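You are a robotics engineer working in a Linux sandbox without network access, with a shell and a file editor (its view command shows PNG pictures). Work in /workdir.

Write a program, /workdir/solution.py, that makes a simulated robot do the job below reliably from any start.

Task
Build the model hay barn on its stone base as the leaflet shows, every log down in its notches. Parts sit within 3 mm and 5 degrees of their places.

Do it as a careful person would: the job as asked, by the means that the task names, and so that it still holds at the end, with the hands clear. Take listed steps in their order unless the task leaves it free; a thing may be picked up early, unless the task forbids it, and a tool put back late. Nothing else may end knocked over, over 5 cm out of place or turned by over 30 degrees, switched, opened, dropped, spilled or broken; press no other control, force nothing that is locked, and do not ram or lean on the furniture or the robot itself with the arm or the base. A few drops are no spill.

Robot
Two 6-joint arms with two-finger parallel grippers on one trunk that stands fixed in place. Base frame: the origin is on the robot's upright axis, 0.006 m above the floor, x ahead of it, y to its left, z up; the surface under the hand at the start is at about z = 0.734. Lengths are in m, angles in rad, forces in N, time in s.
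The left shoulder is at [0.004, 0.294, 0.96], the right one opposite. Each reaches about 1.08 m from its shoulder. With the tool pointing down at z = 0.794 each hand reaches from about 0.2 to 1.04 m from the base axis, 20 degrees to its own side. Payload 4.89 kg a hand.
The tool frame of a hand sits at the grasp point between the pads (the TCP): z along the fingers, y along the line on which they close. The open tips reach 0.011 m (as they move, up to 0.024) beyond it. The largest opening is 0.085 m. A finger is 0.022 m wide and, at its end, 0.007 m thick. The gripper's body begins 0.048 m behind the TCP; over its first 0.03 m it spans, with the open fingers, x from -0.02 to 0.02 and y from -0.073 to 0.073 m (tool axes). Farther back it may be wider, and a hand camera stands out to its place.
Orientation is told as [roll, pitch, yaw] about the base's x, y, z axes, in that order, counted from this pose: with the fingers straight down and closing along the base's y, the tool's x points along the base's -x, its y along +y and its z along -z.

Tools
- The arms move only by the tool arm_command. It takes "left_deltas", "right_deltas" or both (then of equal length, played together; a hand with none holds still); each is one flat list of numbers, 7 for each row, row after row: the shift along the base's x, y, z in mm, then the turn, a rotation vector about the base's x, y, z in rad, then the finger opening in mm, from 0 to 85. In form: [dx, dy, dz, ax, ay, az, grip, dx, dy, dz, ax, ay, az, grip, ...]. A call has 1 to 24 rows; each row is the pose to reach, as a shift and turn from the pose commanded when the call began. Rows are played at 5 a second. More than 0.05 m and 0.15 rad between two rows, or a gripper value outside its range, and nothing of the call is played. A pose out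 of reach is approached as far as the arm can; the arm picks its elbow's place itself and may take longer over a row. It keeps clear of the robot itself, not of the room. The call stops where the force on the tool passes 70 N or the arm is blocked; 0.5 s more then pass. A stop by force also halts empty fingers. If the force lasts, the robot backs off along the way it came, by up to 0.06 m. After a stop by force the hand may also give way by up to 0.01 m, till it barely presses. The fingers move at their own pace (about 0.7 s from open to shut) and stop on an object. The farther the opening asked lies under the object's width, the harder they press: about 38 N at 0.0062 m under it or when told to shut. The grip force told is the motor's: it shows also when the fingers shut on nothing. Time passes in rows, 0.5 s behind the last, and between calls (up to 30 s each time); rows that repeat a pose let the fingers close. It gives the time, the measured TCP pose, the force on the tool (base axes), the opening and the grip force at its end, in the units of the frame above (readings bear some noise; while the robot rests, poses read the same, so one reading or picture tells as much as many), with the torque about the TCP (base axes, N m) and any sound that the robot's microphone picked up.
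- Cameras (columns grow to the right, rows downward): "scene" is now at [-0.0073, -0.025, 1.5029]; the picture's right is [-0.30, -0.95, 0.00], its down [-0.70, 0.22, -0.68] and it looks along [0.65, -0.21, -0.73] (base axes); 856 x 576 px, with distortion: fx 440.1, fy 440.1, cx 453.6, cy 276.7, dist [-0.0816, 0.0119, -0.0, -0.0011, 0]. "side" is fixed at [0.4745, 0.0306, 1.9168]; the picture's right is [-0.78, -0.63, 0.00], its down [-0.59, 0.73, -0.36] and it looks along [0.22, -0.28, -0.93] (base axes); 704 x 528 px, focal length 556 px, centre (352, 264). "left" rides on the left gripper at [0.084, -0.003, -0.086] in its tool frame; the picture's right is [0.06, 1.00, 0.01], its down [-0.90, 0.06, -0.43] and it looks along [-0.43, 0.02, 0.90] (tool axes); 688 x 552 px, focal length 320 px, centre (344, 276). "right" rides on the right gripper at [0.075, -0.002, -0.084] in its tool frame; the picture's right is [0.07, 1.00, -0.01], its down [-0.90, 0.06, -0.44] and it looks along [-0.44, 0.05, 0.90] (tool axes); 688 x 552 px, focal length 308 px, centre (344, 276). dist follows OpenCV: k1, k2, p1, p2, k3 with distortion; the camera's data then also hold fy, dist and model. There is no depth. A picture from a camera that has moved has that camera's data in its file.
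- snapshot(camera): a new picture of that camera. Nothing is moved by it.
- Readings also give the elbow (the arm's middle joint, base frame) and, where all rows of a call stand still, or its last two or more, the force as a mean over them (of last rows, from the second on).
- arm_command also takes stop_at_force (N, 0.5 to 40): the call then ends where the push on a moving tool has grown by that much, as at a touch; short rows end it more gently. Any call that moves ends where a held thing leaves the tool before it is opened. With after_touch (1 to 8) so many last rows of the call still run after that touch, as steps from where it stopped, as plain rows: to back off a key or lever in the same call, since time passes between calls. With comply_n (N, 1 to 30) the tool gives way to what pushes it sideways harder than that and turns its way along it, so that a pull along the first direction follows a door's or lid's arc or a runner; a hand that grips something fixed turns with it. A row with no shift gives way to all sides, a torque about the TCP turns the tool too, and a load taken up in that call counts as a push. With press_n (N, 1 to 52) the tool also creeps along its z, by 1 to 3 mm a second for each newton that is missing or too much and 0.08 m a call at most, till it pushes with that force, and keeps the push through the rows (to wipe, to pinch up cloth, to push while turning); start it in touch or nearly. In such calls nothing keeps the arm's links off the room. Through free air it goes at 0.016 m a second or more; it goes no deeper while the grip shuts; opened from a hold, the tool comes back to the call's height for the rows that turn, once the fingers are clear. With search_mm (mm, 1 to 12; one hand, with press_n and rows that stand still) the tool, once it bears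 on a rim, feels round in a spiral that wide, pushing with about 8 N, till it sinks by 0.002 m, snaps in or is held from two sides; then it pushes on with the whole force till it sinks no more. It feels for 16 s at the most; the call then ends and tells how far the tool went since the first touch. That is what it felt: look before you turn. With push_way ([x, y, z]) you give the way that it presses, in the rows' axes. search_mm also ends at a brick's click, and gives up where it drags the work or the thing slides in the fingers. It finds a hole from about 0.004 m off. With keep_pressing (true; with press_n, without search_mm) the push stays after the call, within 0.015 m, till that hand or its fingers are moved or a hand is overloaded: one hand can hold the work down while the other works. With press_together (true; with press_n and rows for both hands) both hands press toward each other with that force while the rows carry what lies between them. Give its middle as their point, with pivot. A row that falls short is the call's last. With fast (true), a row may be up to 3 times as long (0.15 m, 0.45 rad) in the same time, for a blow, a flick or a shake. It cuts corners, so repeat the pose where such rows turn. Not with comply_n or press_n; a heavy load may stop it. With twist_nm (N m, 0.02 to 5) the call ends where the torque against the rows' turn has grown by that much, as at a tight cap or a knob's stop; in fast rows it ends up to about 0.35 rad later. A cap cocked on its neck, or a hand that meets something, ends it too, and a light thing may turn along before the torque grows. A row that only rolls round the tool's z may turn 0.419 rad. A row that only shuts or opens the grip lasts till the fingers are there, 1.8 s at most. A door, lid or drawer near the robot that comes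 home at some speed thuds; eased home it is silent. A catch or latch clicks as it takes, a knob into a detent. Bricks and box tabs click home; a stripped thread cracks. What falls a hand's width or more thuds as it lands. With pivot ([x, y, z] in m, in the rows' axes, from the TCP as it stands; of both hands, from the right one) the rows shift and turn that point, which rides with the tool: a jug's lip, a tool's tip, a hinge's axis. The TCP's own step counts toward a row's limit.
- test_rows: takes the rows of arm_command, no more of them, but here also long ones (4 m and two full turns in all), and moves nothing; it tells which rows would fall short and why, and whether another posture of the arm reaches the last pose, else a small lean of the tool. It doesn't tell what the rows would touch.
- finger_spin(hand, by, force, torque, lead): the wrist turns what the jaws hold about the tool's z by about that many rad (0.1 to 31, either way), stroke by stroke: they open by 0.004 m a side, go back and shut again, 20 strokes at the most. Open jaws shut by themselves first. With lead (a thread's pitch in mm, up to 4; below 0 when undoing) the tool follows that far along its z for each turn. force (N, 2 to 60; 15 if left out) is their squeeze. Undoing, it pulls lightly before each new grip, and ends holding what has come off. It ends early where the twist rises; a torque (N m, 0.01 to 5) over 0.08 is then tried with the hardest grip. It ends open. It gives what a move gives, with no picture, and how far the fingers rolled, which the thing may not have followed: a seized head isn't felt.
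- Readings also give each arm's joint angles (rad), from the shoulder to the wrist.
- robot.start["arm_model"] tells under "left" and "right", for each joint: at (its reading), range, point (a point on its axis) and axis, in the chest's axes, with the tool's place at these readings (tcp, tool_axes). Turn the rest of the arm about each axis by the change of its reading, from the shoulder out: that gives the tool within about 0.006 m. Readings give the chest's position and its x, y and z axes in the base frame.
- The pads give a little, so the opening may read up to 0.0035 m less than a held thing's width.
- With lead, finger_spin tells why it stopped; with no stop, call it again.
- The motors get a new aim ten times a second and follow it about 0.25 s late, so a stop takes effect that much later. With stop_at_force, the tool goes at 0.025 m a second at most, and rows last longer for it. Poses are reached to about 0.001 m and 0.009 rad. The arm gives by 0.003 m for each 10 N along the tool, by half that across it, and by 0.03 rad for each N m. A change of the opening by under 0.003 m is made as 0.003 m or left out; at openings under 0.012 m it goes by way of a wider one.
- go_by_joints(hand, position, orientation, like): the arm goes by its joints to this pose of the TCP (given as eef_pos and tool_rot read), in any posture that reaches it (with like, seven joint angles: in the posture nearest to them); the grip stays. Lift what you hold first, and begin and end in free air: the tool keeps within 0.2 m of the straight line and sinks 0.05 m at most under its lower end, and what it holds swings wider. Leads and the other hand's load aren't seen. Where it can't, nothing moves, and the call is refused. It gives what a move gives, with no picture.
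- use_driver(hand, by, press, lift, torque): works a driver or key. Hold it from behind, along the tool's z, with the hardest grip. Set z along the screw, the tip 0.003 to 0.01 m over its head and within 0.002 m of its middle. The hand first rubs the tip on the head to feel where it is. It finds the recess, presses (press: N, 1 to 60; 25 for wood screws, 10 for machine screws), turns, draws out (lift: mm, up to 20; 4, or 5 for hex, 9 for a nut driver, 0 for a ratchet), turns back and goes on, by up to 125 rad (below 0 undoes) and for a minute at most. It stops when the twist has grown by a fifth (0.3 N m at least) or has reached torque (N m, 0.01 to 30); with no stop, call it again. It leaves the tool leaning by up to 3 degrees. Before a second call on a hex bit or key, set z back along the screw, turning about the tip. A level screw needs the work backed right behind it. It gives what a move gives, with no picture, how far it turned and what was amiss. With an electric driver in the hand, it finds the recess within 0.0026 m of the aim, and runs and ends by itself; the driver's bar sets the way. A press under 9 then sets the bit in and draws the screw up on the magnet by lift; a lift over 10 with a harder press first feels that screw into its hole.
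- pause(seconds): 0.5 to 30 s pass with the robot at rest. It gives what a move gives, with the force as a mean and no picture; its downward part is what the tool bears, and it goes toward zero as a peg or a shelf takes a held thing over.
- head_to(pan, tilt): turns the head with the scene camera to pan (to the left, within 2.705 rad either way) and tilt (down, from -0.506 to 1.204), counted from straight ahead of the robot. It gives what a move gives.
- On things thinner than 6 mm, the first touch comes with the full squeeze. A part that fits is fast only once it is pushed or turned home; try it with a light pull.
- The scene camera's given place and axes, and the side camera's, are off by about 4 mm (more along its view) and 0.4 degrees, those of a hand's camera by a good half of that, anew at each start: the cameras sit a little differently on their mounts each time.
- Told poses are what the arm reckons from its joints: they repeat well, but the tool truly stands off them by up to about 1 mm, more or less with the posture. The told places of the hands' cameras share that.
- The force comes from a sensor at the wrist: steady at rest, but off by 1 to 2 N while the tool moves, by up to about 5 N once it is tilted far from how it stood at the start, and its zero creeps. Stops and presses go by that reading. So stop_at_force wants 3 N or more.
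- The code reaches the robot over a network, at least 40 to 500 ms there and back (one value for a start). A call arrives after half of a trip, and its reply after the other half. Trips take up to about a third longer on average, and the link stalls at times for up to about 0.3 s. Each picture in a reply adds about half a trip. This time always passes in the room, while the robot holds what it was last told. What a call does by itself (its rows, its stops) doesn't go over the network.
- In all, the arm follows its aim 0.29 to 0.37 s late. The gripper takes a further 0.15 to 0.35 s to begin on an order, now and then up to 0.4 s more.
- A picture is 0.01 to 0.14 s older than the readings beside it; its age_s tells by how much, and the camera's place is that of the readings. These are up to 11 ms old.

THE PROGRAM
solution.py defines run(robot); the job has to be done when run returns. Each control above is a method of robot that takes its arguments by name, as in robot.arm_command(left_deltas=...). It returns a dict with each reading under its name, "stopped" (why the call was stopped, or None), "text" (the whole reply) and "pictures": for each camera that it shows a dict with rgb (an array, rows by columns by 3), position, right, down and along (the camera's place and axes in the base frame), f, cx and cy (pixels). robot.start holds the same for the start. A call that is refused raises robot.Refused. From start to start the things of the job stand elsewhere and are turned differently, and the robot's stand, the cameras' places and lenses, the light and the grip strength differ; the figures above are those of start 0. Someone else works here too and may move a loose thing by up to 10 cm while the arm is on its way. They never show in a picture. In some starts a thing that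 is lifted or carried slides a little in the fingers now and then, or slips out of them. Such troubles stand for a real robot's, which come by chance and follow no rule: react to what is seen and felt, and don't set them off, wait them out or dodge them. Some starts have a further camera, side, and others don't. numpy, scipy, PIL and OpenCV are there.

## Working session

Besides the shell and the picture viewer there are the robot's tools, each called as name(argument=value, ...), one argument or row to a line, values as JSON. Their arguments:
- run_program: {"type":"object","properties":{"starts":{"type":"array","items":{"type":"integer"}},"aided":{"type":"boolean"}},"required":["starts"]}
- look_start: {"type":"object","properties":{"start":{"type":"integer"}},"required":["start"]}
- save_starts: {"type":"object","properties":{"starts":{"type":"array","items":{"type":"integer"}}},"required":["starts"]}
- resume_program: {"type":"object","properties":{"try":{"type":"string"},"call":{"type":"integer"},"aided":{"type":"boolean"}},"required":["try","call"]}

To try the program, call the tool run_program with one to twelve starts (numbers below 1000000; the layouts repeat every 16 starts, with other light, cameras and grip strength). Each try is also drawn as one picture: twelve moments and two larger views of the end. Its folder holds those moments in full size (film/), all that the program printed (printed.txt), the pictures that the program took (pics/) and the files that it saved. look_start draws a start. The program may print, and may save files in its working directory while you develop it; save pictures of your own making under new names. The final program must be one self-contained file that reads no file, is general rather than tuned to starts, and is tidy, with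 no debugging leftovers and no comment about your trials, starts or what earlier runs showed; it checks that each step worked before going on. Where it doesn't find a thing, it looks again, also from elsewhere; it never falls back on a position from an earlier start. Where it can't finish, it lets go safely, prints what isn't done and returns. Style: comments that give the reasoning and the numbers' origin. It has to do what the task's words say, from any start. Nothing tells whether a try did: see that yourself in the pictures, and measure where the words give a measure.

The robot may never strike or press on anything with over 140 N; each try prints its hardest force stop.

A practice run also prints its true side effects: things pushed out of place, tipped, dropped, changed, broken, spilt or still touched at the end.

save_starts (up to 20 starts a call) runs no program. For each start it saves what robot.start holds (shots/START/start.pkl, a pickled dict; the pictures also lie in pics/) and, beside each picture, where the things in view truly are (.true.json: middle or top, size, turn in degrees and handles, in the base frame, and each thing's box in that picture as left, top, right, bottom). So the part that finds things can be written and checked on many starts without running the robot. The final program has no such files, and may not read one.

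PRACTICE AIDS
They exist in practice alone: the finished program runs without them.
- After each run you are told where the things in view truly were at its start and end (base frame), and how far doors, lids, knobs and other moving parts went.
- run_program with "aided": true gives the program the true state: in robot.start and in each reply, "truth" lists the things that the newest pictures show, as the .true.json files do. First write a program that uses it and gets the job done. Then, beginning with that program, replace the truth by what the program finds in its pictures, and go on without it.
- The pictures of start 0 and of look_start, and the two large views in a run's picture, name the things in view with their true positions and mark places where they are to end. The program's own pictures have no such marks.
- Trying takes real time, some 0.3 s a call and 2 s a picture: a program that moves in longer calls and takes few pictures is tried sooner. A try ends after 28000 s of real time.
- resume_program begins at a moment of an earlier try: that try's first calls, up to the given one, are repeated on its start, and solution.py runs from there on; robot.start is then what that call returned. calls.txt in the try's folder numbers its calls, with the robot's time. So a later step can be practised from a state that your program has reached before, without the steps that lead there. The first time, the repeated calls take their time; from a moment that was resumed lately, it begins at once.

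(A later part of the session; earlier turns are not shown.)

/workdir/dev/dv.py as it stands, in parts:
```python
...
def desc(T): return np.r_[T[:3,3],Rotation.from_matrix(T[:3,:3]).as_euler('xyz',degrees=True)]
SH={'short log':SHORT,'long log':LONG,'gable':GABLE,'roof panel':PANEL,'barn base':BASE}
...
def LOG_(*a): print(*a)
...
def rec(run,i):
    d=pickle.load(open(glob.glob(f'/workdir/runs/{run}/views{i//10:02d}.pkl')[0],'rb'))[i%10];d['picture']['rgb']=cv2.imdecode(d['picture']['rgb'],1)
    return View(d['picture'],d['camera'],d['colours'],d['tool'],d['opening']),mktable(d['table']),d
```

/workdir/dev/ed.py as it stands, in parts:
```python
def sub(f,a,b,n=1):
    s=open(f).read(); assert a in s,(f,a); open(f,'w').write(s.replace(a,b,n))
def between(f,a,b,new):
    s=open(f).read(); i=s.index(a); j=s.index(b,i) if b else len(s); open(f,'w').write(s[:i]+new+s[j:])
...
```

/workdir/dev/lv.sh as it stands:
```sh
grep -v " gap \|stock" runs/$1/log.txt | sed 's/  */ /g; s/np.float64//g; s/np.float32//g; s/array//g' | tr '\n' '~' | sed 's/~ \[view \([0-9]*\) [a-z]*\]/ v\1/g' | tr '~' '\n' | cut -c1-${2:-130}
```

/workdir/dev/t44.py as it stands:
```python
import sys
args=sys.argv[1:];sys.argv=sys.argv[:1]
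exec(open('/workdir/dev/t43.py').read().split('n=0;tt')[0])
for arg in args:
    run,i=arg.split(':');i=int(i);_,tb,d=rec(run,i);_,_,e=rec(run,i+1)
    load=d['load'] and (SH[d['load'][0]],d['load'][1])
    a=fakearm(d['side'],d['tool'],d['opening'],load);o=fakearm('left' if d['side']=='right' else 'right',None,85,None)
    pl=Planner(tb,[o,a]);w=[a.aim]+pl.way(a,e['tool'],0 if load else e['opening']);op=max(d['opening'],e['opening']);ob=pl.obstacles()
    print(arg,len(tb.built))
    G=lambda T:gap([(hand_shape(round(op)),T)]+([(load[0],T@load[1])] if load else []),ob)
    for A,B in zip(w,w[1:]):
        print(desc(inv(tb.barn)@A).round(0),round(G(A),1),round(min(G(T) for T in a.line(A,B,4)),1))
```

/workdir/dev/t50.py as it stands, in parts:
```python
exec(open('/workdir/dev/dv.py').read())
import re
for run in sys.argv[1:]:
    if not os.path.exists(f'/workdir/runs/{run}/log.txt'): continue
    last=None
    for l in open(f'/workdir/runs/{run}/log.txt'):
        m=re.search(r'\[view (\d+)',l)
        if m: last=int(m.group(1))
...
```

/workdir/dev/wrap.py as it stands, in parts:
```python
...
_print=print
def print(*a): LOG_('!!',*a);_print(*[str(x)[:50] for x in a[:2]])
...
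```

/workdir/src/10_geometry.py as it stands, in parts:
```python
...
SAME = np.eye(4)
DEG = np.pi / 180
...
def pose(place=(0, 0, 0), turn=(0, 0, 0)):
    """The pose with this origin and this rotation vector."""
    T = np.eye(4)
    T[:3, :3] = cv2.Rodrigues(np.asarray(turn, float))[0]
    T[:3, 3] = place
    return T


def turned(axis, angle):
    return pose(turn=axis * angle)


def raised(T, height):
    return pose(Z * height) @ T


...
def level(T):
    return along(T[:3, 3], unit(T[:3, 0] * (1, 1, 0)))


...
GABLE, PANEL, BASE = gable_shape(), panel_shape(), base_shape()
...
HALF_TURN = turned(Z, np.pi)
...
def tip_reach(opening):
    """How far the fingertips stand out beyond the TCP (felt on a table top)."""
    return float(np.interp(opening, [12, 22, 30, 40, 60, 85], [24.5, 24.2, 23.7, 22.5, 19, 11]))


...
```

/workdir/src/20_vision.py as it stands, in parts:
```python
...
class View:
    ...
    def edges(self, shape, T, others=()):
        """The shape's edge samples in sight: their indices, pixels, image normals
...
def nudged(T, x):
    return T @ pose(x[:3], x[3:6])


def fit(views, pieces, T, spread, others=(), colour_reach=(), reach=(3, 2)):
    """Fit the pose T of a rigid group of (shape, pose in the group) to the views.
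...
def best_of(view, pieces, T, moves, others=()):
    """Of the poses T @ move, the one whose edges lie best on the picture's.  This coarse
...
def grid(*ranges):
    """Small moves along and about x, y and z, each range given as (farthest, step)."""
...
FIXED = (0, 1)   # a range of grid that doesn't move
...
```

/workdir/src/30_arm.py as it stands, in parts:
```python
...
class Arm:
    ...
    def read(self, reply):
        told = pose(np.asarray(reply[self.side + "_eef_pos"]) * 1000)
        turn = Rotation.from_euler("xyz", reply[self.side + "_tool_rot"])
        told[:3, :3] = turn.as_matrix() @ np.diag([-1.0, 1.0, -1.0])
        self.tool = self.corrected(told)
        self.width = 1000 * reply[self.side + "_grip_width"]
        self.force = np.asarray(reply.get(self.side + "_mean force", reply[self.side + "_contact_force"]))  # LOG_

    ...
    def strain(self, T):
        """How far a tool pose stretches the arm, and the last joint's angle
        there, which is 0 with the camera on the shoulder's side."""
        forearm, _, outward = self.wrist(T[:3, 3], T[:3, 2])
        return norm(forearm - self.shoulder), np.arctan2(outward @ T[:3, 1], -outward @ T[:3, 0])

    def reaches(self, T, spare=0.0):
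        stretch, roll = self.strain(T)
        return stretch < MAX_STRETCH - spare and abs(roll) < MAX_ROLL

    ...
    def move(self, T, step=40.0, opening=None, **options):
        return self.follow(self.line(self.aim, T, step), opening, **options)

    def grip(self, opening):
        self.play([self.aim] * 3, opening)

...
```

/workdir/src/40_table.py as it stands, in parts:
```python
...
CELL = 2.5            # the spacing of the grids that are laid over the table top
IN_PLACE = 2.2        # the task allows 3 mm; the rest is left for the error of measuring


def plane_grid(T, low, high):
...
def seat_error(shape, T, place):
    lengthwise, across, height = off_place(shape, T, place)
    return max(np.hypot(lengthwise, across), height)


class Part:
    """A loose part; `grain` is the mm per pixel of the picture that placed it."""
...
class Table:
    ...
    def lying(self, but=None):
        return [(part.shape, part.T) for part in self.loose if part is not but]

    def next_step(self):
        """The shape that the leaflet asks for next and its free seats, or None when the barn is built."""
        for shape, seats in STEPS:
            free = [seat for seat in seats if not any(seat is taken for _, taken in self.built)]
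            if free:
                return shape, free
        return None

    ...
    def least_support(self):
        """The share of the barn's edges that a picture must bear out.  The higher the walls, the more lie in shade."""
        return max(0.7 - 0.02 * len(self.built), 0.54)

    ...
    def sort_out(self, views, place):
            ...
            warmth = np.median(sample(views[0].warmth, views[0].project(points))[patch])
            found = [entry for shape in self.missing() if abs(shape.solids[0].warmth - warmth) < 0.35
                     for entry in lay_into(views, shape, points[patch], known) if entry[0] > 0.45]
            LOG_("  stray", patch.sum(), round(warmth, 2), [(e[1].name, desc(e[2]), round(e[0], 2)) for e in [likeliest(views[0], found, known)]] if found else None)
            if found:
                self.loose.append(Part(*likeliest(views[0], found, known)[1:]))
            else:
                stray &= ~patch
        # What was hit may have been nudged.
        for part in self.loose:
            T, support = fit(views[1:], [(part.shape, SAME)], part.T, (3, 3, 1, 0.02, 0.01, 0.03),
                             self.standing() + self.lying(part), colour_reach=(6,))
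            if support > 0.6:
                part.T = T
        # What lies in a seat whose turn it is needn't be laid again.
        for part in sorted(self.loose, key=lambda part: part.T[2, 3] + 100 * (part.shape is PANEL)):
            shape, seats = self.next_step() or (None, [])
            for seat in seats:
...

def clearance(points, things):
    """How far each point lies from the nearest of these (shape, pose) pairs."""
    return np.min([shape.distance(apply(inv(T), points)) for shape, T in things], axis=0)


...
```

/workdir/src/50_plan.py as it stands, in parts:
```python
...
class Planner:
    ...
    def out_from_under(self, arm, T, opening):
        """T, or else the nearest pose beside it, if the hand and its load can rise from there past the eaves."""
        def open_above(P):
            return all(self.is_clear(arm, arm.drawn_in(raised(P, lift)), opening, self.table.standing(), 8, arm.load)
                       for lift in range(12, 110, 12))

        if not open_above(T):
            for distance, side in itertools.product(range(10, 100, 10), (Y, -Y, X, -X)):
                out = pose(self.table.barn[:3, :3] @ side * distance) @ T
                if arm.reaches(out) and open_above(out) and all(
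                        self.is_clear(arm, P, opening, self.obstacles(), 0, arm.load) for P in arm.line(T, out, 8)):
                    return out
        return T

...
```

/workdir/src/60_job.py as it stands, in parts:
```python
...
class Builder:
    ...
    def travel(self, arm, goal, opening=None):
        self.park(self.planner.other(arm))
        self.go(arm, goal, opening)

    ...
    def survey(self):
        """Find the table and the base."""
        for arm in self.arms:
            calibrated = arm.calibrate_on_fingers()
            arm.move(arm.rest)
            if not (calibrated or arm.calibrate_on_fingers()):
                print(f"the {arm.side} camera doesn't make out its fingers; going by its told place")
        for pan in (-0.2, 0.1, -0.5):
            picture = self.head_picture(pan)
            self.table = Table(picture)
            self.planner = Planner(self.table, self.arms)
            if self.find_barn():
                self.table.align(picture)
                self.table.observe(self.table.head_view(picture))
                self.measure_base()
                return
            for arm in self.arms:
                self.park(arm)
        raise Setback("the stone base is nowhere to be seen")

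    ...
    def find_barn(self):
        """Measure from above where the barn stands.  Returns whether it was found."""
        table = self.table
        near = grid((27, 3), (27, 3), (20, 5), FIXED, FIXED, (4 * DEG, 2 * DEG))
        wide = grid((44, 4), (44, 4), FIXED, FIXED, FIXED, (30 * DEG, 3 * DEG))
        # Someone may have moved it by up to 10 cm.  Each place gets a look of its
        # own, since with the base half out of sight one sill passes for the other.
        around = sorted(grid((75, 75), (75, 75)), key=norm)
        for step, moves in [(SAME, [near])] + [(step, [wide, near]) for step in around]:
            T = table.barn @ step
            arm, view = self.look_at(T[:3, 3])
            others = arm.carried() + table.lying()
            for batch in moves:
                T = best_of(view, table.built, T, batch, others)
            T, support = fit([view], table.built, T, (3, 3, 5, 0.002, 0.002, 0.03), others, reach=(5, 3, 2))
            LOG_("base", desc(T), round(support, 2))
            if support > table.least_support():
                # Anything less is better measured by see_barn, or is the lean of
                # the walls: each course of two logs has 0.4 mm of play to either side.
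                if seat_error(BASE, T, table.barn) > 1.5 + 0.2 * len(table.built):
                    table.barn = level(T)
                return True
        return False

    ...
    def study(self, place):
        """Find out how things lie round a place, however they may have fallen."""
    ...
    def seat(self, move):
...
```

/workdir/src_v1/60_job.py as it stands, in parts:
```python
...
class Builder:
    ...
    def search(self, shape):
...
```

```bash
cd /workdir; cp -r src src_v6; cat dev/ed.py; cat > /tmp/e.py <<'E'
exec(open('/workdir/dev/ed.py').read())
sub(T,'''        # What was hit may have been nudged.
''','''        self.check_top(views)
        # What was hit may have been nudged.
''')
sub(T,'''

def clearance(points, things):''','''
    def check_top(self, views):
        """A blow may lift the top timbers out of their notches, or push the walls
        askew.  What is then off its place counts as loose, with all that came after."""
        standing = self.standing()
        for i in range(max(len(standing) - 3, 1), len(standing)):
            (shape, place), others = standing[i], standing[:i] + standing[i + 1:] + self.lying()
            T, support = fit(views[1:], [(shape, SAME)], place, (3, 3, 3, 0.03, 0.03, 0.03), others, reach=(6, 3, 2))
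            # Over 100 samples is most of a part.  With less in sight, a neighbour's edges may pass for its own.
            in_sight = np.mean([len(view.edges(shape, T, others)[0]) for view in views]) > 100
            LOG_("  top", i, in_sight, round(support, 2), round(seat_error(shape, T, place), 1), desc(inv(place) @ T))
            if in_sight and support > 0.7 and seat_error(shape, T, place) > OUT_OF_PLACE:
                self.loose += [Part(shape, T), *(Part(*piece) for piece in standing[i + 1:])]
                del self.built[i:]
                return


def clearance(points, things):''')
sub(T,'''IN_PLACE = 2.2        # the task allows 3 mm; the rest is left for the error of measuring
''','''IN_PLACE = 2.2        # the task allows 3 mm; the rest is left for the error of measuring
OUT_OF_PLACE = 3.2    # what has once been found in its place isn't taken down for less than this
''')
sub(J,'''            if self.find_barn():
                return False
            self.dead_ends += 1
            self.study(table.barn[:3, 3])
''','''            found = self.find_barn()
            self.study(table.barn[:3, 3])
            if found and table.next_step() is None:
                return False
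            self.dead_ends += 1
''')
sub(P,'range(10, 100, 10), (Y, -Y, X, -X)','range(10, 250, 10), (Y, -Y, X, -X)')
E
python /tmp/e.py; cat > dev/t51.py <<'E'
exec(open('/workdir/dev/dv.py').read())
import re
np.set_printoptions(precision=1)
near = grid((27, 3), (27, 3), (20, 5), FIXED, FIXED, (4 * DEG, 2 * DEG))
for run in sys.argv[1:]:
    if not os.path.exists(f'/workdir/runs/{run}/log.txt'): continue
    for l in open(f'/workdir/runs/{run}/log.txt'):
        m=re.search(r'\[view (\d+)',l)
        if m: last=int(m.group(1))
        if l.startswith('base [') and last>8:
            view,tb,d=rec(run,last);others=tb.lying()+([(SH[d['load'][0]],view.tool@d['load'][1])] if d['load'] else [])
            T=best_of(view,tb.built,tb.barn,near,others)
            T,s=fit([view],tb.built,T,(3,3,5,.002,.002,.03),others,reach=(5,3,2))
            if s<tb.least_support(): continue
            walls=[(sh,T@P) for sh,P in tb.built[1:]]
            B,bs=fit([view],tb.built[:1],raised(level(T),tb.height-T[2,3]),(2,2,.1,1e-4,1e-4,.02),walls+others,reach=(4,3,2))
            print(run[:3]+run[9:],last,len(tb.built),'L' if d['load'] else '-','all %.1f'%seat_error(BASE,T,tb.barn),'base %.1f s%.2f n%d'%(seat_error(BASE,B,tb.barn),bs,len(view.edges(BASE,B,walls+others)[0])),flush=True)
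E
cd runs; A=$(ls -d 032* 031* ); B=$(ls -d 028* 027*); cd ..; (OMP_NUM_THREADS=1 python dev/t51.py $A > /tmp/a.txt 2>&1 &  OMP_NUM_THREADS=1 python dev/t51.py $B > /tmp/b.txt 2>&1; wait); cat /tmp/a.txt /tmp/b.txt | paste - - | head -40
```

```text
def sub(f,a,b,n=1):
    s=open(f).read(); assert a in s,(f,a); open(f,'w').write(s.replace(a,b,n))
def between(f,a,b,new):
    s=open(f).read(); i=s.index(a); j=s.index(b,i) if b else len(s); open(f,'w').write(s[:i]+new+s[j:])
G,V,A,T,P,J=['/workdir/src/'+n+'.py' for n in ('10_geometry','20_vision','30_arm','40_table','50_plan','60_job')]
031439 164 18 - all 1.4 base 0.3 s0.96 n27	031440 91 18 - all 0.8 base 1.5 s0.83 n38
031441 123 18 - all 0.4 base 0.3 s0.92 n26	031442 95 18 - all 1.4 base 1.7 s0.70 n23
031443 116 18 - all 0.8 base 1.7 s0.77 n44	031447 109 18 - all 0.8 base 2.3 s0.96 n24
031469 117 18 - all 1.4 base 0.7 s0.85 n75	031485 106 18 - all 0.4 base 1.3 s0.97 n31
032444 146 18 - all 0.9 base 0.2 s0.97 n33	032445 148 18 - all 1.6 base 1.0 s0.93 n30
032446 163 18 - all 0.3 base 0.4 s0.97 n34	032448 139 18 - all 0.6 base 0.8 s0.89 n27
032449 165 18 - all 0.3 base 0.4 s0.92 n25	032450 271 18 - all 1.5 base 2.7 s0.86 n38
032451 149 16 L all 3.1 base 0.8 s0.96 n75	032451 152 16 - all 2.8 base 0.1 s0.65 n108
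032451 170 16 L all 4.7 base 2.0 s0.92 n87	032451 173 16 - all 1.8 base 5.1 s0.70 n81
032451 189 18 - all 0.8 base 2.7 s0.39 n48	032452 148 18 - all 1.2 base 0.3 s0.87 n31
027413 155 18 - all 0.8 base 0.6 s0.81 n43	027416 133 18 - all 1.1 base 0.9 s0.91 n56
027417 162 18 - all 1.2 base 0.5 s1.00 n25	027419 145 18 - all 2.0 base 0.4 s0.96 n26
027420 138 18 - all 1.1 base 0.2 s0.83 n30	027421 182 18 - all 0.7 base 0.7 s0.82 n60
027422 145 18 - all 0.6 base 0.9 s0.92 n54	028423 92 18 - all 0.6 base 1.1 s0.88 n23
028424 43 5 - all 0.6 base 0.4 s0.79 n167	028424 99 18 - all 0.8 base 2.6 s0.92 n49
028425 105 18 - all 1.4 base 1.4 s0.00 n28	028426 115 18 - all 0.9 base 0.9 s0.78 n24
028427 119 18 - all 0.8 base 1.0 s0.58 n48	028428 101 18 - all 0.4 base 0.9 s0.88 n27
028429 96 18 - all 0.9 base 2.4 s0.90 n40	028430 91 18 - all 0.5 base 0.9 s0.91 n32
```

```bash
cd /workdir; cat > /tmp/e.py <<'E'
exec(open('/workdir/dev/ed.py').read())
sub(J,'''                # Anything less is better measured by see_barn, or is the lean of
                # the walls: each course of two logs has 0.4 mm of play to either side.
                if seat_error(BASE, T, table.barn) > 1.5 + 0.2 * len(table.built):
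''','''                walls = [(shape, T @ inner) for shape, inner in table.built[1:]]
                base, _ = fit([view], table.built[:1], T, (2, 2, 0.1, 1e-4, 1e-4, 0.02), walls + others, (), (4, 3, 2))
                # Anything less is better measured by see_barn, or is the lean of
                # the walls: each course of two logs has 0.4 mm of play to either side.
                if min(seat_error(BASE, P, table.barn) for P in (T, base)) > 1.5 + 0.2 * len(table.built):
''')
E
python /tmp/e.py; time OMP_NUM_THREADS=1 python dev/t44.py 032_start451:138 | awk 'NR%3==1'; cat dev/slip3.py; cat mk.sh
```

```text
032_start451:138 16
[ -24. -135.  100. -170.   -1.    6.] 5.7 5.7
[ -54. -135.  100. -170.   -1.    6.] 7.4 7.2
[ -84. -135.  100. -170.   -1.    6.] 7.2 6.5
[-114. -135.  100. -170.   -1.    6.] 6.4 6.4
[-144. -135.  100. -170.   -1.    6.] 5.7 5.7
[-174. -135.  100. -170.   -1.    6.] 7.5 9.6
[-184. -135.  100. -170.   -1.    6.] 76.3 76.1
[-176. -132.  160. -169.   -3.   14.] 20.3 20.1
[-153. -123.  160. -170.   -8.   37.] 19.8 22.0
[-130. -114.  175. -173.  -12.   61.] 33.9 32.8
[-107. -106.  175. -179.  -16.   85.] 31.1 30.2
[-84. -97. 175. 174. -16. 110.] 28.5 27.8
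[-61. -88. 175. 167. -14. 134.] 27.0 25.4
[-37. -79. 175. 161.  -8. 158.] 22.9 21.7
[-14. -71. 172. 158.   0. 180.] 16.3 16.3

# dev only: opens the fingers part way through some carries
_g0=_Spy.__getattr__;_S=dict(rng=None,arm=None,n=0)
_go=Builder.go
def _go2(self,arm,goal,opening=None):
    if _S['rng'] is None:_S['rng']=np.random.default_rng(int(abs(self.robot.start['left_eef_pos'][1])*1e4)+SEED)
    _S['arm']=(arm,self.table) if arm.load and len(self.table.built)>=5+2.2*_S['n'] and norm((goal-self.table.barn)[:2,3])<110 and _S['rng'].random()<PSLIP and _S['n']<NSLIP else None
    try: return _go(self,arm,goal,opening)
    finally:_S['arm']=None
Builder.go=_go2
def _g1(s,k):
    f=_g0(s,k)
    if k!='arm_command' or not _S['arm']: return f
    def g(**kw):
        arm,tb=_S['arm'];key=arm.side+'_deltas';rows=np.reshape(kw[key],(-1,7));_S['arm']=None;_S['n']+=1
        k=int(_S['rng'].integers(int(len(rows)*LATE),max(len(rows)-2,int(len(rows)*LATE)+1)));rows=rows[:k+3];rows[k:,6]=min(arm.width+25,85)
        f(**{key:rows.ravel().tolist()});d=f(**{key:[0]*7*2});d['stopped']='forced';LOG_('FORCED',k);return d
    return g
_Spy.__getattr__=_g1
SEED,PSLIP,NSLIP,LATE=11,0.7,6,0.6
cat src/*.py dev/wrap.py $1 > solution.py; python -m py_compile solution.py; date
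real	0m1.788s
user	0m1.586s
sys	0m0.178s
```

```bash
cd /workdir; cat > dev/knock.py <<'E'

# dev only: nudges the top of the barn once
_work=Builder.work;_K=dict(done=False)
def _work2(self):
    tb=self.table;kind=int(abs(self.robot.start['left_eef_pos'][1])*1e4)%3
    if not _K['done'] and len(tb.built)==(16 if kind==2 else 18) and not any(a.load for a in self.arms):
        _K['done']=True;opts=[]
        for arm in self.arms:
            for sx in (-1,1):
                for y in ((-56,56) if kind==0 else (0,)):
                    for F in (SAME,HALF_TURN):
                        T=tb.barn@pose((sx*(114 if kind==0 else 109),y,(130 if kind==0 else 137)+tip_reach(0)))@turned(Y,np.pi)@F
                        if arm.reaches(raised(T,50),5): opts.append((arm.strain(T)[0]+20*abs(arm.strain(T)[1]),len(opts),arm,sx,T))
        if opts:
            _,_,arm,sx,T=min(opts);LOG_('KNOCK',kind,desc(inv(tb.barn)@T));_print('KNOCK',kind)
            self.travel(arm,raised(T,50),0);arm.grip(0);arm.move(T,step=8)
            G=pose(tb.barn[:3,0]*-sx*(9 if kind==0 else 8))@T
            arm.move(G,step=1);arm.move(T,step=3);arm.move(raised(T,50),step=10)
    return _work(self)
Builder.work=_work2
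E
sh mk.sh dev/knock.py
```

```text
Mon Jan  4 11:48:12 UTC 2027
```

run_program(
  starts=[454,455,456,457,458,459],
)

```text
start 454: the program ran to its end; ended at 802 s after 407 calls; force stops 0; side effects: none; picture: runs/033_start454/film.png
truly, at the start (base frame, m): barn base middle [0.71, -0.114, 0.749], turned -85.0 degrees; short log middle [0.757, 0.055, 0.744], turned 179.0 degrees; short log middle [0.609, -0.572, 0.744], turned 24.0 degrees; long log middle [0.632, -0.404, 0.744], turned -9.0 degrees; long log middle [0.803, -0.654, 0.744], turned -175.0 degrees; short log middle [0.884, -0.538, 0.744], turned -1.0 degrees; short log middle [0.952, -0.382, 0.744], turned -2.0 degrees; long log middle [0.713, -0.281, 0.744], turned -6.0 degrees; long log middle [0.75, 0.205, 0.744], turned -179.0 degrees; short log middle [0.922, -0.474, 0.744], turned -19.0 degrees; short log middle [0.621, -0.444, 0.744], turned -9.0 degrees; long log middle [0.833, 0.144, 0.744], turned -6.0 degrees; long log middle [0.747, 0.099, 0.744], turned -4.0 degrees; long log middle [0.721, -0.329, 0.744], turned 177.0 degrees; gable middle [0.695, 0.28, 0.755], turned 13.0 degrees; roof panel middle [1.037, 0.217, 0.743], turned 91.0 degrees
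truly, at the end (base frame, m): barn base middle [0.71, -0.114, 0.749], turned -85.0 degrees; short log middle [0.705, -0.048, 0.766], turned -175.0 degrees; short log middle [0.715, -0.18, 0.811], turned 4.0 degrees; long log middle [0.666, -0.117, 0.822], turned 95.0 degrees; long log middle [0.754, -0.11, 0.822], turned -85.0 degrees; short log middle [0.704, -0.048, 0.788], turned 4.0 degrees; short log middle [0.715, -0.18, 0.766], turned 5.0 degrees; long log middle [0.709, -0.114, 0.867], turned -85.0 degrees; long log middle [0.666, -0.117, 0.8], turned 94.0 degrees; short log middle [0.715, -0.18, 0.788], turned 5.0 degrees; short log middle [0.705, -0.048, 0.811], turned 5.0 degrees; long log middle [0.754, -0.11, 0.8], turned -85.0 degrees; long log middle [0.754, -0.11, 0.777], turned -85.0 degrees; long log middle [0.666, -0.117, 0.777], turned -85.0 degrees; gable middle [0.704, -0.048, 0.845], turned 5.0 degrees; roof panel middle [0.656, -0.111, 0.861], turned -85.0 degrees
the fingers didn't get hold of the long log
a long log slipped out
KNOCK 0
The barn is built.

start 455: the program ran to its end; ended at 769 s after 364 calls; force stops 0; side effects: none; picture: runs/033_start455/film.png
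truly, at the start (base frame, m): barn base middle [0.598, -0.173, 0.766], turned -18.0 degrees; short log middle [1.018, -0.519, 0.761], turned 180.0 degrees; short log middle [0.741, -0.007, 0.761], turned -179.0 degrees; long log middle [0.966, -0.468, 0.761], turned 10.0 degrees; long log middle [0.724, -0.37, 0.761], turned 10.0 degrees; short log middle [0.694, 0.176, 0.761], turned -166.0 degrees; short log middle [0.726, 0.11, 0.761], turned 7.0 degrees; long log middle [0.741, -0.311, 0.761], turned 15.0 degrees; long log middle [0.883, -0.634, 0.761], turned 180.0 degrees; short log middle [0.659, -0.434, 0.761], turned -5.0 degrees; short log middle [0.728, -0.478, 0.761], turned 4.0 degrees; long log middle [0.732, -0.532, 0.761], turned -168.0 degrees; long log middle [0.711, 0.059, 0.761], turned 13.0 degrees; long log middle [0.828, -0.581, 0.761], turned 179.0 degrees; gable middle [0.597, 0.233, 0.772], turned -1.0 degrees; roof panel middle [0.928, 0.184, 0.76], turned 34.0 degrees
truly, at the end (base frame, m): barn base middle [0.598, -0.173, 0.766], turned -18.0 degrees; short log middle [0.662, -0.194, 0.828], turned -108.0 degrees; short log middle [0.66, -0.194, 0.782], turned -108.0 degrees; long log middle [0.6, -0.174, 0.884], turned -18.0 degrees; long log middle [0.585, -0.216, 0.816], turned -18.0 degrees; short log middle [0.536, -0.153, 0.828], turned -108.0 degrees; short log middle [0.535, -0.153, 0.805], turned 72.0 degrees; long log middle [0.584, -0.215, 0.794], turned -18.0 degrees; long log middle [0.613, -0.132, 0.839], turned 162.0 degrees; short log middle [0.535, -0.153, 0.782], turned 72.0 degrees; short log middle [0.661, -0.194, 0.805], turned 72.0 degrees; long log middle [0.612, -0.132, 0.816], turned 162.0 degrees;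 long log middle [0.611, -0.131, 0.794], turned -18.0 degrees; long log middle [0.586, -0.216, 0.839], turned 162.0 degrees; gable middle [0.537, -0.154, 0.862], turned -108.0 degrees; roof panel middle [0.581, -0.224, 0.878], turned -18.0 degrees
the fingers didn't get hold of the long log
KNOCK 1
The barn is built.

start 456: the program ran to its end; ended at 875 s after 398 calls; force stops 0; side effects: none; picture: runs/033_start456/film.png
truly, at the start (base frame, m): barn base middle [0.7, -0.203, 0.754], turned -154.0 degrees; short log middle [0.964, -0.623, 0.749], turned -147.0 degrees; short log middle [0.932, -0.492, 0.749], turned 168.0 degrees; long log middle [0.594, -0.667, 0.749], turned -179.0 degrees; long log middle [0.722, -0.414, 0.749], turned 14.0 degrees; short log middle [0.604, -0.606, 0.749], turned 175.0 degrees; short log middle [0.67, 0.035, 0.749], turned 1.0 degrees; long log middle [0.826, -0.338, 0.749], turned -2.0 degrees; long log middle [0.651, 0.141, 0.749], turned 3.0 degrees; short log middle [0.753, -0.497, 0.749], turned -172.0 degrees; short log middle [0.673, -0.559, 0.749], turned -16.0 degrees; long log middle [0.767, -0.67, 0.749], turned 60.0 degrees; long log middle [0.67, 0.089, 0.749], turned -175.0 degrees; long log middle [0.727, -0.045, 0.749], turned 9.0 degrees; gable middle [0.73, 0.331, 0.76], turned -167.0 degrees; roof panel middle [1.022, 0.129, 0.748], turned -162.0 degrees
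truly, at the end (base frame, m): barn base middle [0.7, -0.203, 0.754], turned -154.0 degrees; short log middle [0.761, -0.173, 0.816], turned 116.0 degrees; short log middle [0.761, -0.174, 0.793], turned 116.0 degrees; long log middle [0.721, -0.242, 0.827], turned -154.0 degrees; long log middle [0.721, -0.242, 0.804], turned 26.0 degrees; short log middle [0.642, -0.231, 0.816], turned 116.0 degrees; short log middle [0.641, -0.231, 0.77], turned -64.0 degrees; long log middle [0.72, -0.242, 0.782], turned 26.0 degrees; long log middle [0.683, -0.162, 0.827], turned 26.0 degrees; short log middle [0.76, -0.174, 0.77], turned 116.0 degrees; short log middle [0.642, -0.231, 0.793], turned -64.0 degrees; long log middle [0.702, -0.202, 0.872], turned 26.0 degrees; long log middle [0.682, -0.162, 0.804], turned -154.0 degrees; long log middle [0.682, -0.163, 0.782], turned 26.0 degrees; gable middle [0.761, -0.173, 0.85], turned 116.0 degrees; roof panel middle [0.677, -0.154, 0.865], turned -154.0 degrees
KNOCK 1
The barn is built.

start 457: the program ran to its end; ended at 803 s after 338 calls; force stops 0; side effects: none; picture: runs/033_start457/film.png
truly, at the start (base frame, m): barn base middle [0.641, -0.212, 0.755], turned 75.0 degrees; short log middle [0.662, -0.482, 0.749], turned -7.0 degrees; short log middle [0.879, -0.74, 0.749], turned 160.0 degrees; long log middle [0.792, -0.677, 0.749], turned 4.0 degrees; long log middle [0.867, -0.618, 0.749], turned -17.0 degrees; short log middle [0.841, -0.468, 0.749], turned -68.0 degrees; short log middle [0.613, -0.402, 0.749], turned -178.0 degrees; long log middle [0.644, -0.756, 0.749], turned 163.0 degrees; long log middle [0.717, 0.106, 0.749], turned -6.0 degrees; short log middle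 [0.747, 0.005, 0.749], turned -176.0 degrees; short log middle [0.767, 0.058, 0.749], turned -4.0 degrees; long log middle [0.693, -0.547, 0.749], turned -1.0 degrees; long log middle [0.556, -0.649, 0.749], turned -9.0 degrees; long log middle [0.745, -0.065, 0.749], turned -9.0 degrees; gable middle [0.796, 0.155, 0.761], turned -12.0 degrees; roof panel middle [0.991, 0.118, 0.748], turned -129.0 degrees
truly, at the end (base frame, m): barn base middle [0.641, -0.212, 0.755], turned 75.0 degrees; short log middle [0.623, -0.276, 0.794], turned -15.0 degrees; short log middle [0.658, -0.148, 0.816], turned 165.0 degrees; long log middle [0.598, -0.2, 0.828], turned 75.0 degrees; long log middle [0.683, -0.223, 0.828], turned 75.0 degrees; short log middle [0.623, -0.276, 0.816], turned -15.0 degrees; short log middle [0.624, -0.276, 0.771], turned 165.0 degrees; long log middle [0.64, -0.212, 0.873], turned -105.0 degrees; long log middle [0.598, -0.201, 0.782], turned -105.0 degrees; short log middle [0.658, -0.148, 0.771], turned 165.0 degrees; short log middle [0.658, -0.148, 0.794], turned -15.0 degrees; long log middle [0.683, -0.224, 0.805], turned 75.0 degrees; long log middle [0.598, -0.201, 0.805], turned 75.0 degrees; long log middle [0.683, -0.224, 0.782], turned 75.0 degrees; gable middle [0.658, -0.148, 0.85], turned -15.0 degrees; roof panel middle [0.59, -0.192, 0.866], turned 75.0 degrees
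KNOCK 0
The barn is built.

start 458: the program ran to its end; ended at 615 s after 317 calls; force stops 0; side effects: none; picture: runs/033_start458/film.png
truly, at the start (base frame, m): barn base middle [0.612, 0.061, 0.747], turned 13.0 degrees; short log middle [0.998, -0.243, 0.742], turned -14.0 degrees; short log middle [0.533, -0.251, 0.742], turned 179.0 degrees; long log middle [0.773, -0.465, 0.742], turned -156.0 degrees; long log middle [0.852, -0.178, 0.742], turned -81.0 degrees; short log middle [0.665, 0.406, 0.742], turned 3.0 degrees; short log middle [0.72, -0.406, 0.742], turned 9.0 degrees; long log middle [0.711, -0.131, 0.742], turned -3.0 degrees; long log middle [1.033, -0.432, 0.742], turned 174.0 degrees; short log middle [0.696, -0.179, 0.742], turned -9.0 degrees; short log middle [0.687, 0.225, 0.742], turned 180.0 degrees; long log middle [0.673, 0.338, 0.742], turned 9.0 degrees; long log middle [0.689, 0.271, 0.742], turned -1.0 degrees; long log middle [0.738, -0.299, 0.742], turned -163.0 degrees; gable middle [0.513, 0.302, 0.753], turned 78.0 degrees; roof panel middle [0.883, 0.397, 0.741], turned 92.0 degrees
truly, at the end (base frame, m): barn base middle [0.612, 0.061, 0.747], turned 13.0 degrees; short log middle [0.677, 0.075, 0.808], turned 103.0 degrees; short log middle [0.548, 0.046, 0.786], turned 103.0 degrees; long log middle [0.603, 0.104, 0.82], turned -168.0 degrees; long log middle [0.622, 0.018, 0.82], turned 12.0 degrees; short log middle [0.677, 0.075, 0.786], turned -77.0 degrees; short log middle [0.548, 0.047, 0.808], turned 102.0 degrees; long log middle [0.622, 0.018, 0.774], turned 13.0 degrees; long log middle [0.613, 0.061, 0.865], turned -168.0 degrees; short log middle [0.548, 0.046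, 0.763], turned -77.0 degrees; short log middle [0.676, 0.076, 0.763], turned 103.0 degrees; long log middle [0.603, 0.104, 0.797], turned 12.0 degrees; long log middle [0.602, 0.104, 0.774], turned 13.0 degrees; long log middle [0.622, 0.018, 0.797], turned -168.0 degrees; gable middle [0.548, 0.047, 0.842], turned 102.0 degrees; roof panel middle [0.607, 0.114, 0.858], turned 12.0 degrees
KNOCK 0
The barn is built.

start 459: the program ran to its end; ended at 742 s after 318 calls; force stops 0; side effects: none; picture: runs/033_start459/film.png
truly, at the start (base frame, m): barn base middle [0.654, -0.172, 0.759], turned -179.0 degrees; short log middle [0.984, -0.525, 0.754], turned 13.0 degrees; short log middle [0.778, -0.593, 0.754], turned -34.0 degrees; long log middle [0.777, -0.381, 0.754], turned 20.0 degrees; long log middle [0.81, -0.296, 0.754], turned 0.0 degrees; short log middle [0.691, 0.079, 0.754], turned -170.0 degrees; short log middle [0.619, -0.648, 0.754], turned 96.0 degrees; long log middle [1.059, -0.375, 0.754], turned -179.0 degrees; long log middle [0.744, 0.205, 0.754], turned 9.0 degrees; short log middle [0.964, -0.607, 0.754], turned 20.0 degrees; short log middle [0.682, 0.019, 0.754], turned 0.0 degrees; long log middle [0.699, 0.131, 0.754], turned 10.0 degrees; long log middle [1.041, -0.452, 0.754], turned 1.0 degrees; long log middle [0.76, -0.482, 0.754], turned -156.0 degrees; gable middle [0.749, 0.283, 0.765], turned 23.0 degrees; roof panel middle [0.966, 0.284, 0.753], turned -105.0 degrees
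truly, at the end (base frame, m): barn base middle [0.654, -0.172, 0.759], turned -179.0 degrees; short log middle [0.72, -0.17, 0.82], turned 91.0 degrees; short log middle [0.72, -0.17, 0.798], turned 92.0 degrees; long log middle [0.655, -0.215, 0.809], turned 1.0 degrees; long log middle [0.654, -0.216, 0.786], turned 1.0 degrees; short log middle [0.588, -0.173, 0.775], turned 91.0 degrees; short log middle [0.588, -0.173, 0.798], turned -89.0 degrees; long log middle [0.654, -0.172, 0.877], turned -179.0 degrees; long log middle [0.653, -0.127, 0.809], turned 1.0 degrees; short log middle [0.588, -0.173, 0.82], turned 91.0 degrees; short log middle [0.72, -0.171, 0.775], turned -89.0 degrees; long log middle [0.653, -0.128, 0.786], turned 1.0 degrees; long log middle [0.653, -0.127, 0.832], turned 1.0 degrees; long log middle [0.655, -0.215, 0.832], turned -179.0 degrees; gable middle [0.588, -0.173, 0.854], turned -89.0 degrees; roof panel middle [0.661, -0.225, 0.87], turned -179.0 degrees
KNOCK 0
The barn is built.
```

```bash
cd /workdir; for s in 454 455 456 457 458 459; do echo == $s; sh dev/lv.sh 033_start$s | sed -n '/KNOCK/,$p' | grep -v "^ held\|^ gripped\|^ base\|^cpu" | cut -c1-110; done
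```

```text
== 454
KNOCK 0 [-114. 56. 154.5 -180. 0. -180. ] v128
base [ 709.9 -113. 733.2 0.1 -0. 94.7] 0.76 v129 v130 v131 v132 v133
 top 15 True 0.81 0.8 [ 0.4 0.2 0.2 -1. 0.2 0.1]
 top 16 True 0.83 0.9 [-0.6 0.5 -0.7 0.1 0. 0.1]
 top 17 True 0.67 0.9 [ 0.9 0.1 -0.3 0.1 -0.1 0. ]
studied [ 710. -113.6 733.5] 0 18 []
!! The barn is built.
== 455
KNOCK 1 [109. -0. 161.5 180. 0. 0. ] v100
base [ 599.4 -173.7 750.3 0.1 -0.1 162. ] 0.77 v101 v102 v103 v104 v105
 top 15 True 0.88 3.0 [-2.9 -0.3 0.8 -0.4 -0.2 -0.1]
 top 16 True 0.77 2.3 [ 2.2 0.1 -0.1 -0.1 0.3 0.1]
 top 17 True 0.73 3.3 [-3.2 0.1 -0.6 0.1 0.1 -0.2]
studied [ 597.3 -173.1 749.8] 1 17 []
roof panel right (0, -14, 0, 0) [ 585. -221.] seat 718.2 v106
 pick True True [-0. 0. 0.2 -0.4 -0. 0.1] [0.97]
 down [ 0.5 0.2 -0.9 -0. -0.1 0.1] [ 0.3 -0.6 3.1] v109
 shift [ 2.5 1.6 -0. ] [-0.3 -0.4 0.1] [ 0.5 -0.5 1.9] v110
 done [-0.5 -0.1 0.6 0. 0.1 0.1] 0.82 0.8 v111
base [ 599. -173.5 750.2 0.1 -0.1 162.1] 0.77 v112 v113 v114 v115 v116
 top 15 True 0.86 2.9 [-2.8 -0.5 0.3 -0.8 0. -0.1]
 top 16 True 0.78 2.1 [ 2. 0.3 -0.4 -0.1 0.1 0.1]
 top 17 True 0.82 1.3 [ 0.1 0. -1. 0.3 0.1 0.1]
studied [ 597.3 -173.1 749.8] 0 18 []
!! The barn is built.
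== 456
KNOCK 1 [-109. 0. 161.5 180. 0. 180. ] v93
base [ 703.3 -201.9 737.6 -0.1 -0.1 25.7] 0.75 v94 v95 v96 v97 v98
 top 15 True 0.89 3.8 [ 3.7 0.5 0.1 0.4 -0.3 0.3]
studied [ 700.3 -203. 738. ] 3 15 []
roof panel right (0, -14, 0, 0) [ 724. -247.] table 700.8 v99
 pick True True [ 0.2 -0.4 0.1 0.1 -0.3 -0.1] [0.97]
 put [ 781.8 -348.2 738. 0. 0. -154.5] [-0.1 -0.1 -0.9 0.1 -0.2 0.3] [ 0. -0.8 -0.1] v102
 pick False True [-0.1 0.1 -1.1 0. -0. 0.4] [0.94]
roof panel right (0, -14, 0, 0) [ 681. -157.] table 735.8 v103
 pick True True [-0.5 -1. 0.4 -0.2 -0. 0.1] [0.95]
 put [634.2 -61.5 738. 0. 0. 25.7] [ 0.5 0.4 -1.2 0. 0.2 0.2] [-0.4 -0.3 -0.8] v106
 pick False True [ 0.5 0.4 -0.9 0. -0.1 0.4] [0.92]
long log right (0, 0, 0, 0) [ 703. -201.] seat 769.1 v107
 pick True True [-0.5 -0.4 0.6 -0.4 0.4 0. ] [0.79, 0.67, 0.97, 0.78]
 down [ 0.4 0.3 0.3 -0. 0. -0.1] [0.9 0.2 0.5]
 shift [-3.3 -0.7 -0. ] [ 1.4 -0.3 0.5] [ 0.1 0.8 -0.4] v110
 done [ 1.4 -0.3 0.6 -0.1 0. 0.2] 0.93 1.5
roof panel right (0, -14, 0, 0) [634. -61.] seat 795.5 v111
 pick False True [-0.2 -0. -0.2 -0. -0.1 -0. ] [0.96]
 down [ 0.1 -0.2 -0.7 0.1 0. 0.2] [ 0.6 1. -0.7] v114
 shift [-1.1 1.8 0. ] [ 0.2 0.1 -0.5] [ 0.5 0.2 -1. ] v115
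 done [ 0.5 -0.1 0.6 -0. -0.2 0.5] 0.82 1.1
roof panel right (0, -14, 0, 0) [ 782. -348.] seat 823.8 v116
 pick False True [ 0.1 -0.3 0.1 -0. 0.1 0. ] [0.97]
 down [ 0.5 0.2 -0.2 0.1 -0.2 -0.1] [-0.1 -1.1 1.4] v119
 shift [2.7 1.4 0. ] [-0.6 -0. -0.2] [-0.5 0.4 0.3] v120
 done [-0.5 -0. -0.3 -0. -0. 0.4] 0.98 0.9 v121
base [ 700.9 -202.9 738.3 0.1 0.1 25.9] 0.68 v122 v123 v124 v125 v126
 top 15 True 0.89 2.0 [ 1.6 -0.4 0.5 0.4 -0. 0.5]
 top 16 True 0.82 2.0 [ 0.9 0.5 -1.3 -0. -0.5 0.3]
 top 17 True 0.8 1.5 [-0.8 0.4 -0.5 0. -0. 0.5]
studied [ 700.3 -203. 738. ] 0 18 []
!! The barn is built.
== 457
KNOCK 0 [-114. 56. 154.5 180. 0. 180. ] v99
base [ 640.5 -211.6 737.4 -0.2 0.1 75. ] 0.77 v100 v101 v102 v103 v104
 top 15 True 0.93 1.4 [0.3 1.3 0.3 0.6 0.2 0.1]
 top 16 True 0.81 0.8 [-0.1 -0.1 -0.6 -0.1 -0.1 -0. ]
 top 17 True 0.59 0.9 [-0.5 0.4 0.2 0.1 0.4 0.2]
studied [ 640.7 -211.8 737.8] 0 18 []
!! The barn is built.
== 458
KNOCK 0 [-114. 56. 154.5 180. 0. 180. ] v92
base [612. 61.1 731.3 0.1 0.1 12. ] 0.73 v93 v94 v95 v96 v97
 top 15 True 0.86 1.3 [ 0.4 -0.7 0.7 -0.3 -0.1 -0.4]
 top 16 True 0.75 1.4 [ 0.7 0.4 -0.1 0.1 0.1 -0.5]
 top 17 True 0.73 1.5 [-1. -0.3 -0.3 0. 0.1 -0.4]
studied [611.9 61.3 730.9] 0 18 []
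!! The barn is built.
== 459
KNOCK 0 [114. 56. 154.5 180. 0. 0. ] v92
base [ 653.9 -170.9 742.9 -0. -0.1 -178.3] 0.73 v93 v94 v95 v96 v97
 top 15 True 0.83 1.4 [-0.4 -0.6 0.5 -1.2 0. 0.7]
 top 16 True 0.75 2.1 [-0.1 0.8 -0.1 -0.4 0. 0.9]
 top 17 True 0.55 3.1 [ 0.2 -0.8 0.5 -0. 1.9 1.6]
studied [ 653.4 -171.6 742.9] 0 18 []
!! The barn is built.
```

```bash
cd /workdir; cat > /tmp/e.py <<'E'
exec(open('/workdir/dev/ed.py').read())
sub(T,'''            T, support = fit(views[1:], [(shape, SAME)], place, (3, 3, 3, 0.03, 0.03, 0.03), others, reach=(6, 3, 2))
''','''            # Only a panel is free to slide along its seat.
            T = best_of(views[0], [(shape, SAME)], place, grid((40 if shape is PANEL else 4, 1), (3, 1)), others)
            T, support = fit(views, [(shape, SAME)], T, (3, 3, 3, 0.03, 0.03, 0.03), others, reach=(6, 3, 2))
''')
E
python /tmp/e.py; cat > dev/t52.py <<'E'
exec(open('/workdir/dev/dv.py').read())
np.set_printoptions(precision=1)
for a in sys.argv[1:]:
    run,last=a.split(':');last=int(last);R=[rec(run,i) for i in range(last-4,last+1)];print(a)
    R[4][1].check_top([r[0] for r in R])
E
OMP_NUM_THREADS=1 python dev/t52.py 033_start454:133 033_start457:104 033_start458:97 033_start459:97 033_start455:116 033_start456:126 032_start451:157
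```

```text
033_start454:133
  top 15 True 0.82 0.8 [ 0.4  0.3  0.2 -0.7  0.2  0.1]
  top 16 True 0.83 1.0 [-0.6  0.5 -0.7  0.1  0.   0.1]
  top 17 True 0.82 6.9 [ 6.9  0.1 -0.4  0.  -0.1  0.1]
033_start457:104
  top 15 True 0.89 1.3 [0.3 1.2 0.4 0.5 0.2 0. ]
  top 16 True 0.81 0.9 [-0.1 -0.  -0.7 -0.1 -0.1 -0. ]
  top 17 True 0.78 6.9 [ 6.7  0.6 -0.1 -0.1  0.2  0.2]
033_start458:97
  top 15 True 0.86 1.3 [ 0.5 -0.6  0.7 -0.1 -0.  -0.4]
  top 16 True 0.75 1.5 [ 0.7  0.5 -0.2  0.   0.1 -0.5]
  top 17 True 0.81 7.2 [ 6.9 -0.3 -0.5  0.2  0.3 -0.3]
033_start459:97
  top 15 True 0.83 1.5 [-0.4 -0.7  0.5 -1.4  0.   0.7]
  top 16 True 0.76 2.1 [-0.1  0.8 -0.1 -0.4 -0.   0.9]
  top 17 True 0.76 7.0 [-6.6 -0.1 -1.3  0.  -0.1  0.7]
033_start455:116
  top 15 True 0.87 2.9 [-2.9 -0.6  0.3 -0.8  0.  -0.1]
  top 16 True 0.78 2.1 [ 2.   0.3 -0.3 -0.1  0.1  0.1]
  top 17 True 0.78 1.4 [ 0.1  0.  -1.   0.4  0.1  0.1]
033_start456:126
  top 15 True 0.87 2.0 [ 1.7 -0.5  0.5  0.1 -0.   0.5]
  top 16 True 0.83 1.9 [ 0.9  0.4 -1.2  0.  -0.5  0.3]
  top 17 True 0.79 1.6 [-0.8  0.5 -0.6  0.1  0.   0.5]
032_start451:157
  top 13 True 0.92 3.3 [-2.6 -0.9  0.8 -0.1  0.1 -0.8]
```

```bash
cd /workdir; cat > /tmp/e.py <<'E'
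exec(open('/workdir/dev/ed.py').read())
between(T,'''            # Over 100 samples is most of a part.''','''

def clearance(''','''            # Over 100 samples is most of a part.  With less in sight, a neighbour's edges may pass for its own.
            sure = support > 0.62 and np.mean([len(view.edges(shape, T, others)[0]) for view in views]) > 100
            LOG_("  top", i, sure, round(support, 2), round(seat_error(shape, T, place), 1), desc(inv(place) @ T))
            if i > len(self.built) or sure and seat_error(shape, T, place) > OUT_OF_PLACE:
                self.loose.append(Part(shape, T if sure else place))
                del self.built[i:]
''')
E
python /tmp/e.py; sh mk.sh; cat > dev/sum.sh <<'E'
for r in "$@"; do echo "$r: $(grep -c '!!' /workdir/runs/$r/log.txt) notes; done max $(grep '^  done' /workdir/runs/$r/log.txt | awk '{print $NF}' | sort -n | tail -3 | xargs); top $(grep '^  top' /workdir/runs/$r/log.txt | tail -3 | awk '{print substr($3,1,1) $4 "/" $5}' | xargs)"; done
E
```

```text
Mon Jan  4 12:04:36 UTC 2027
```

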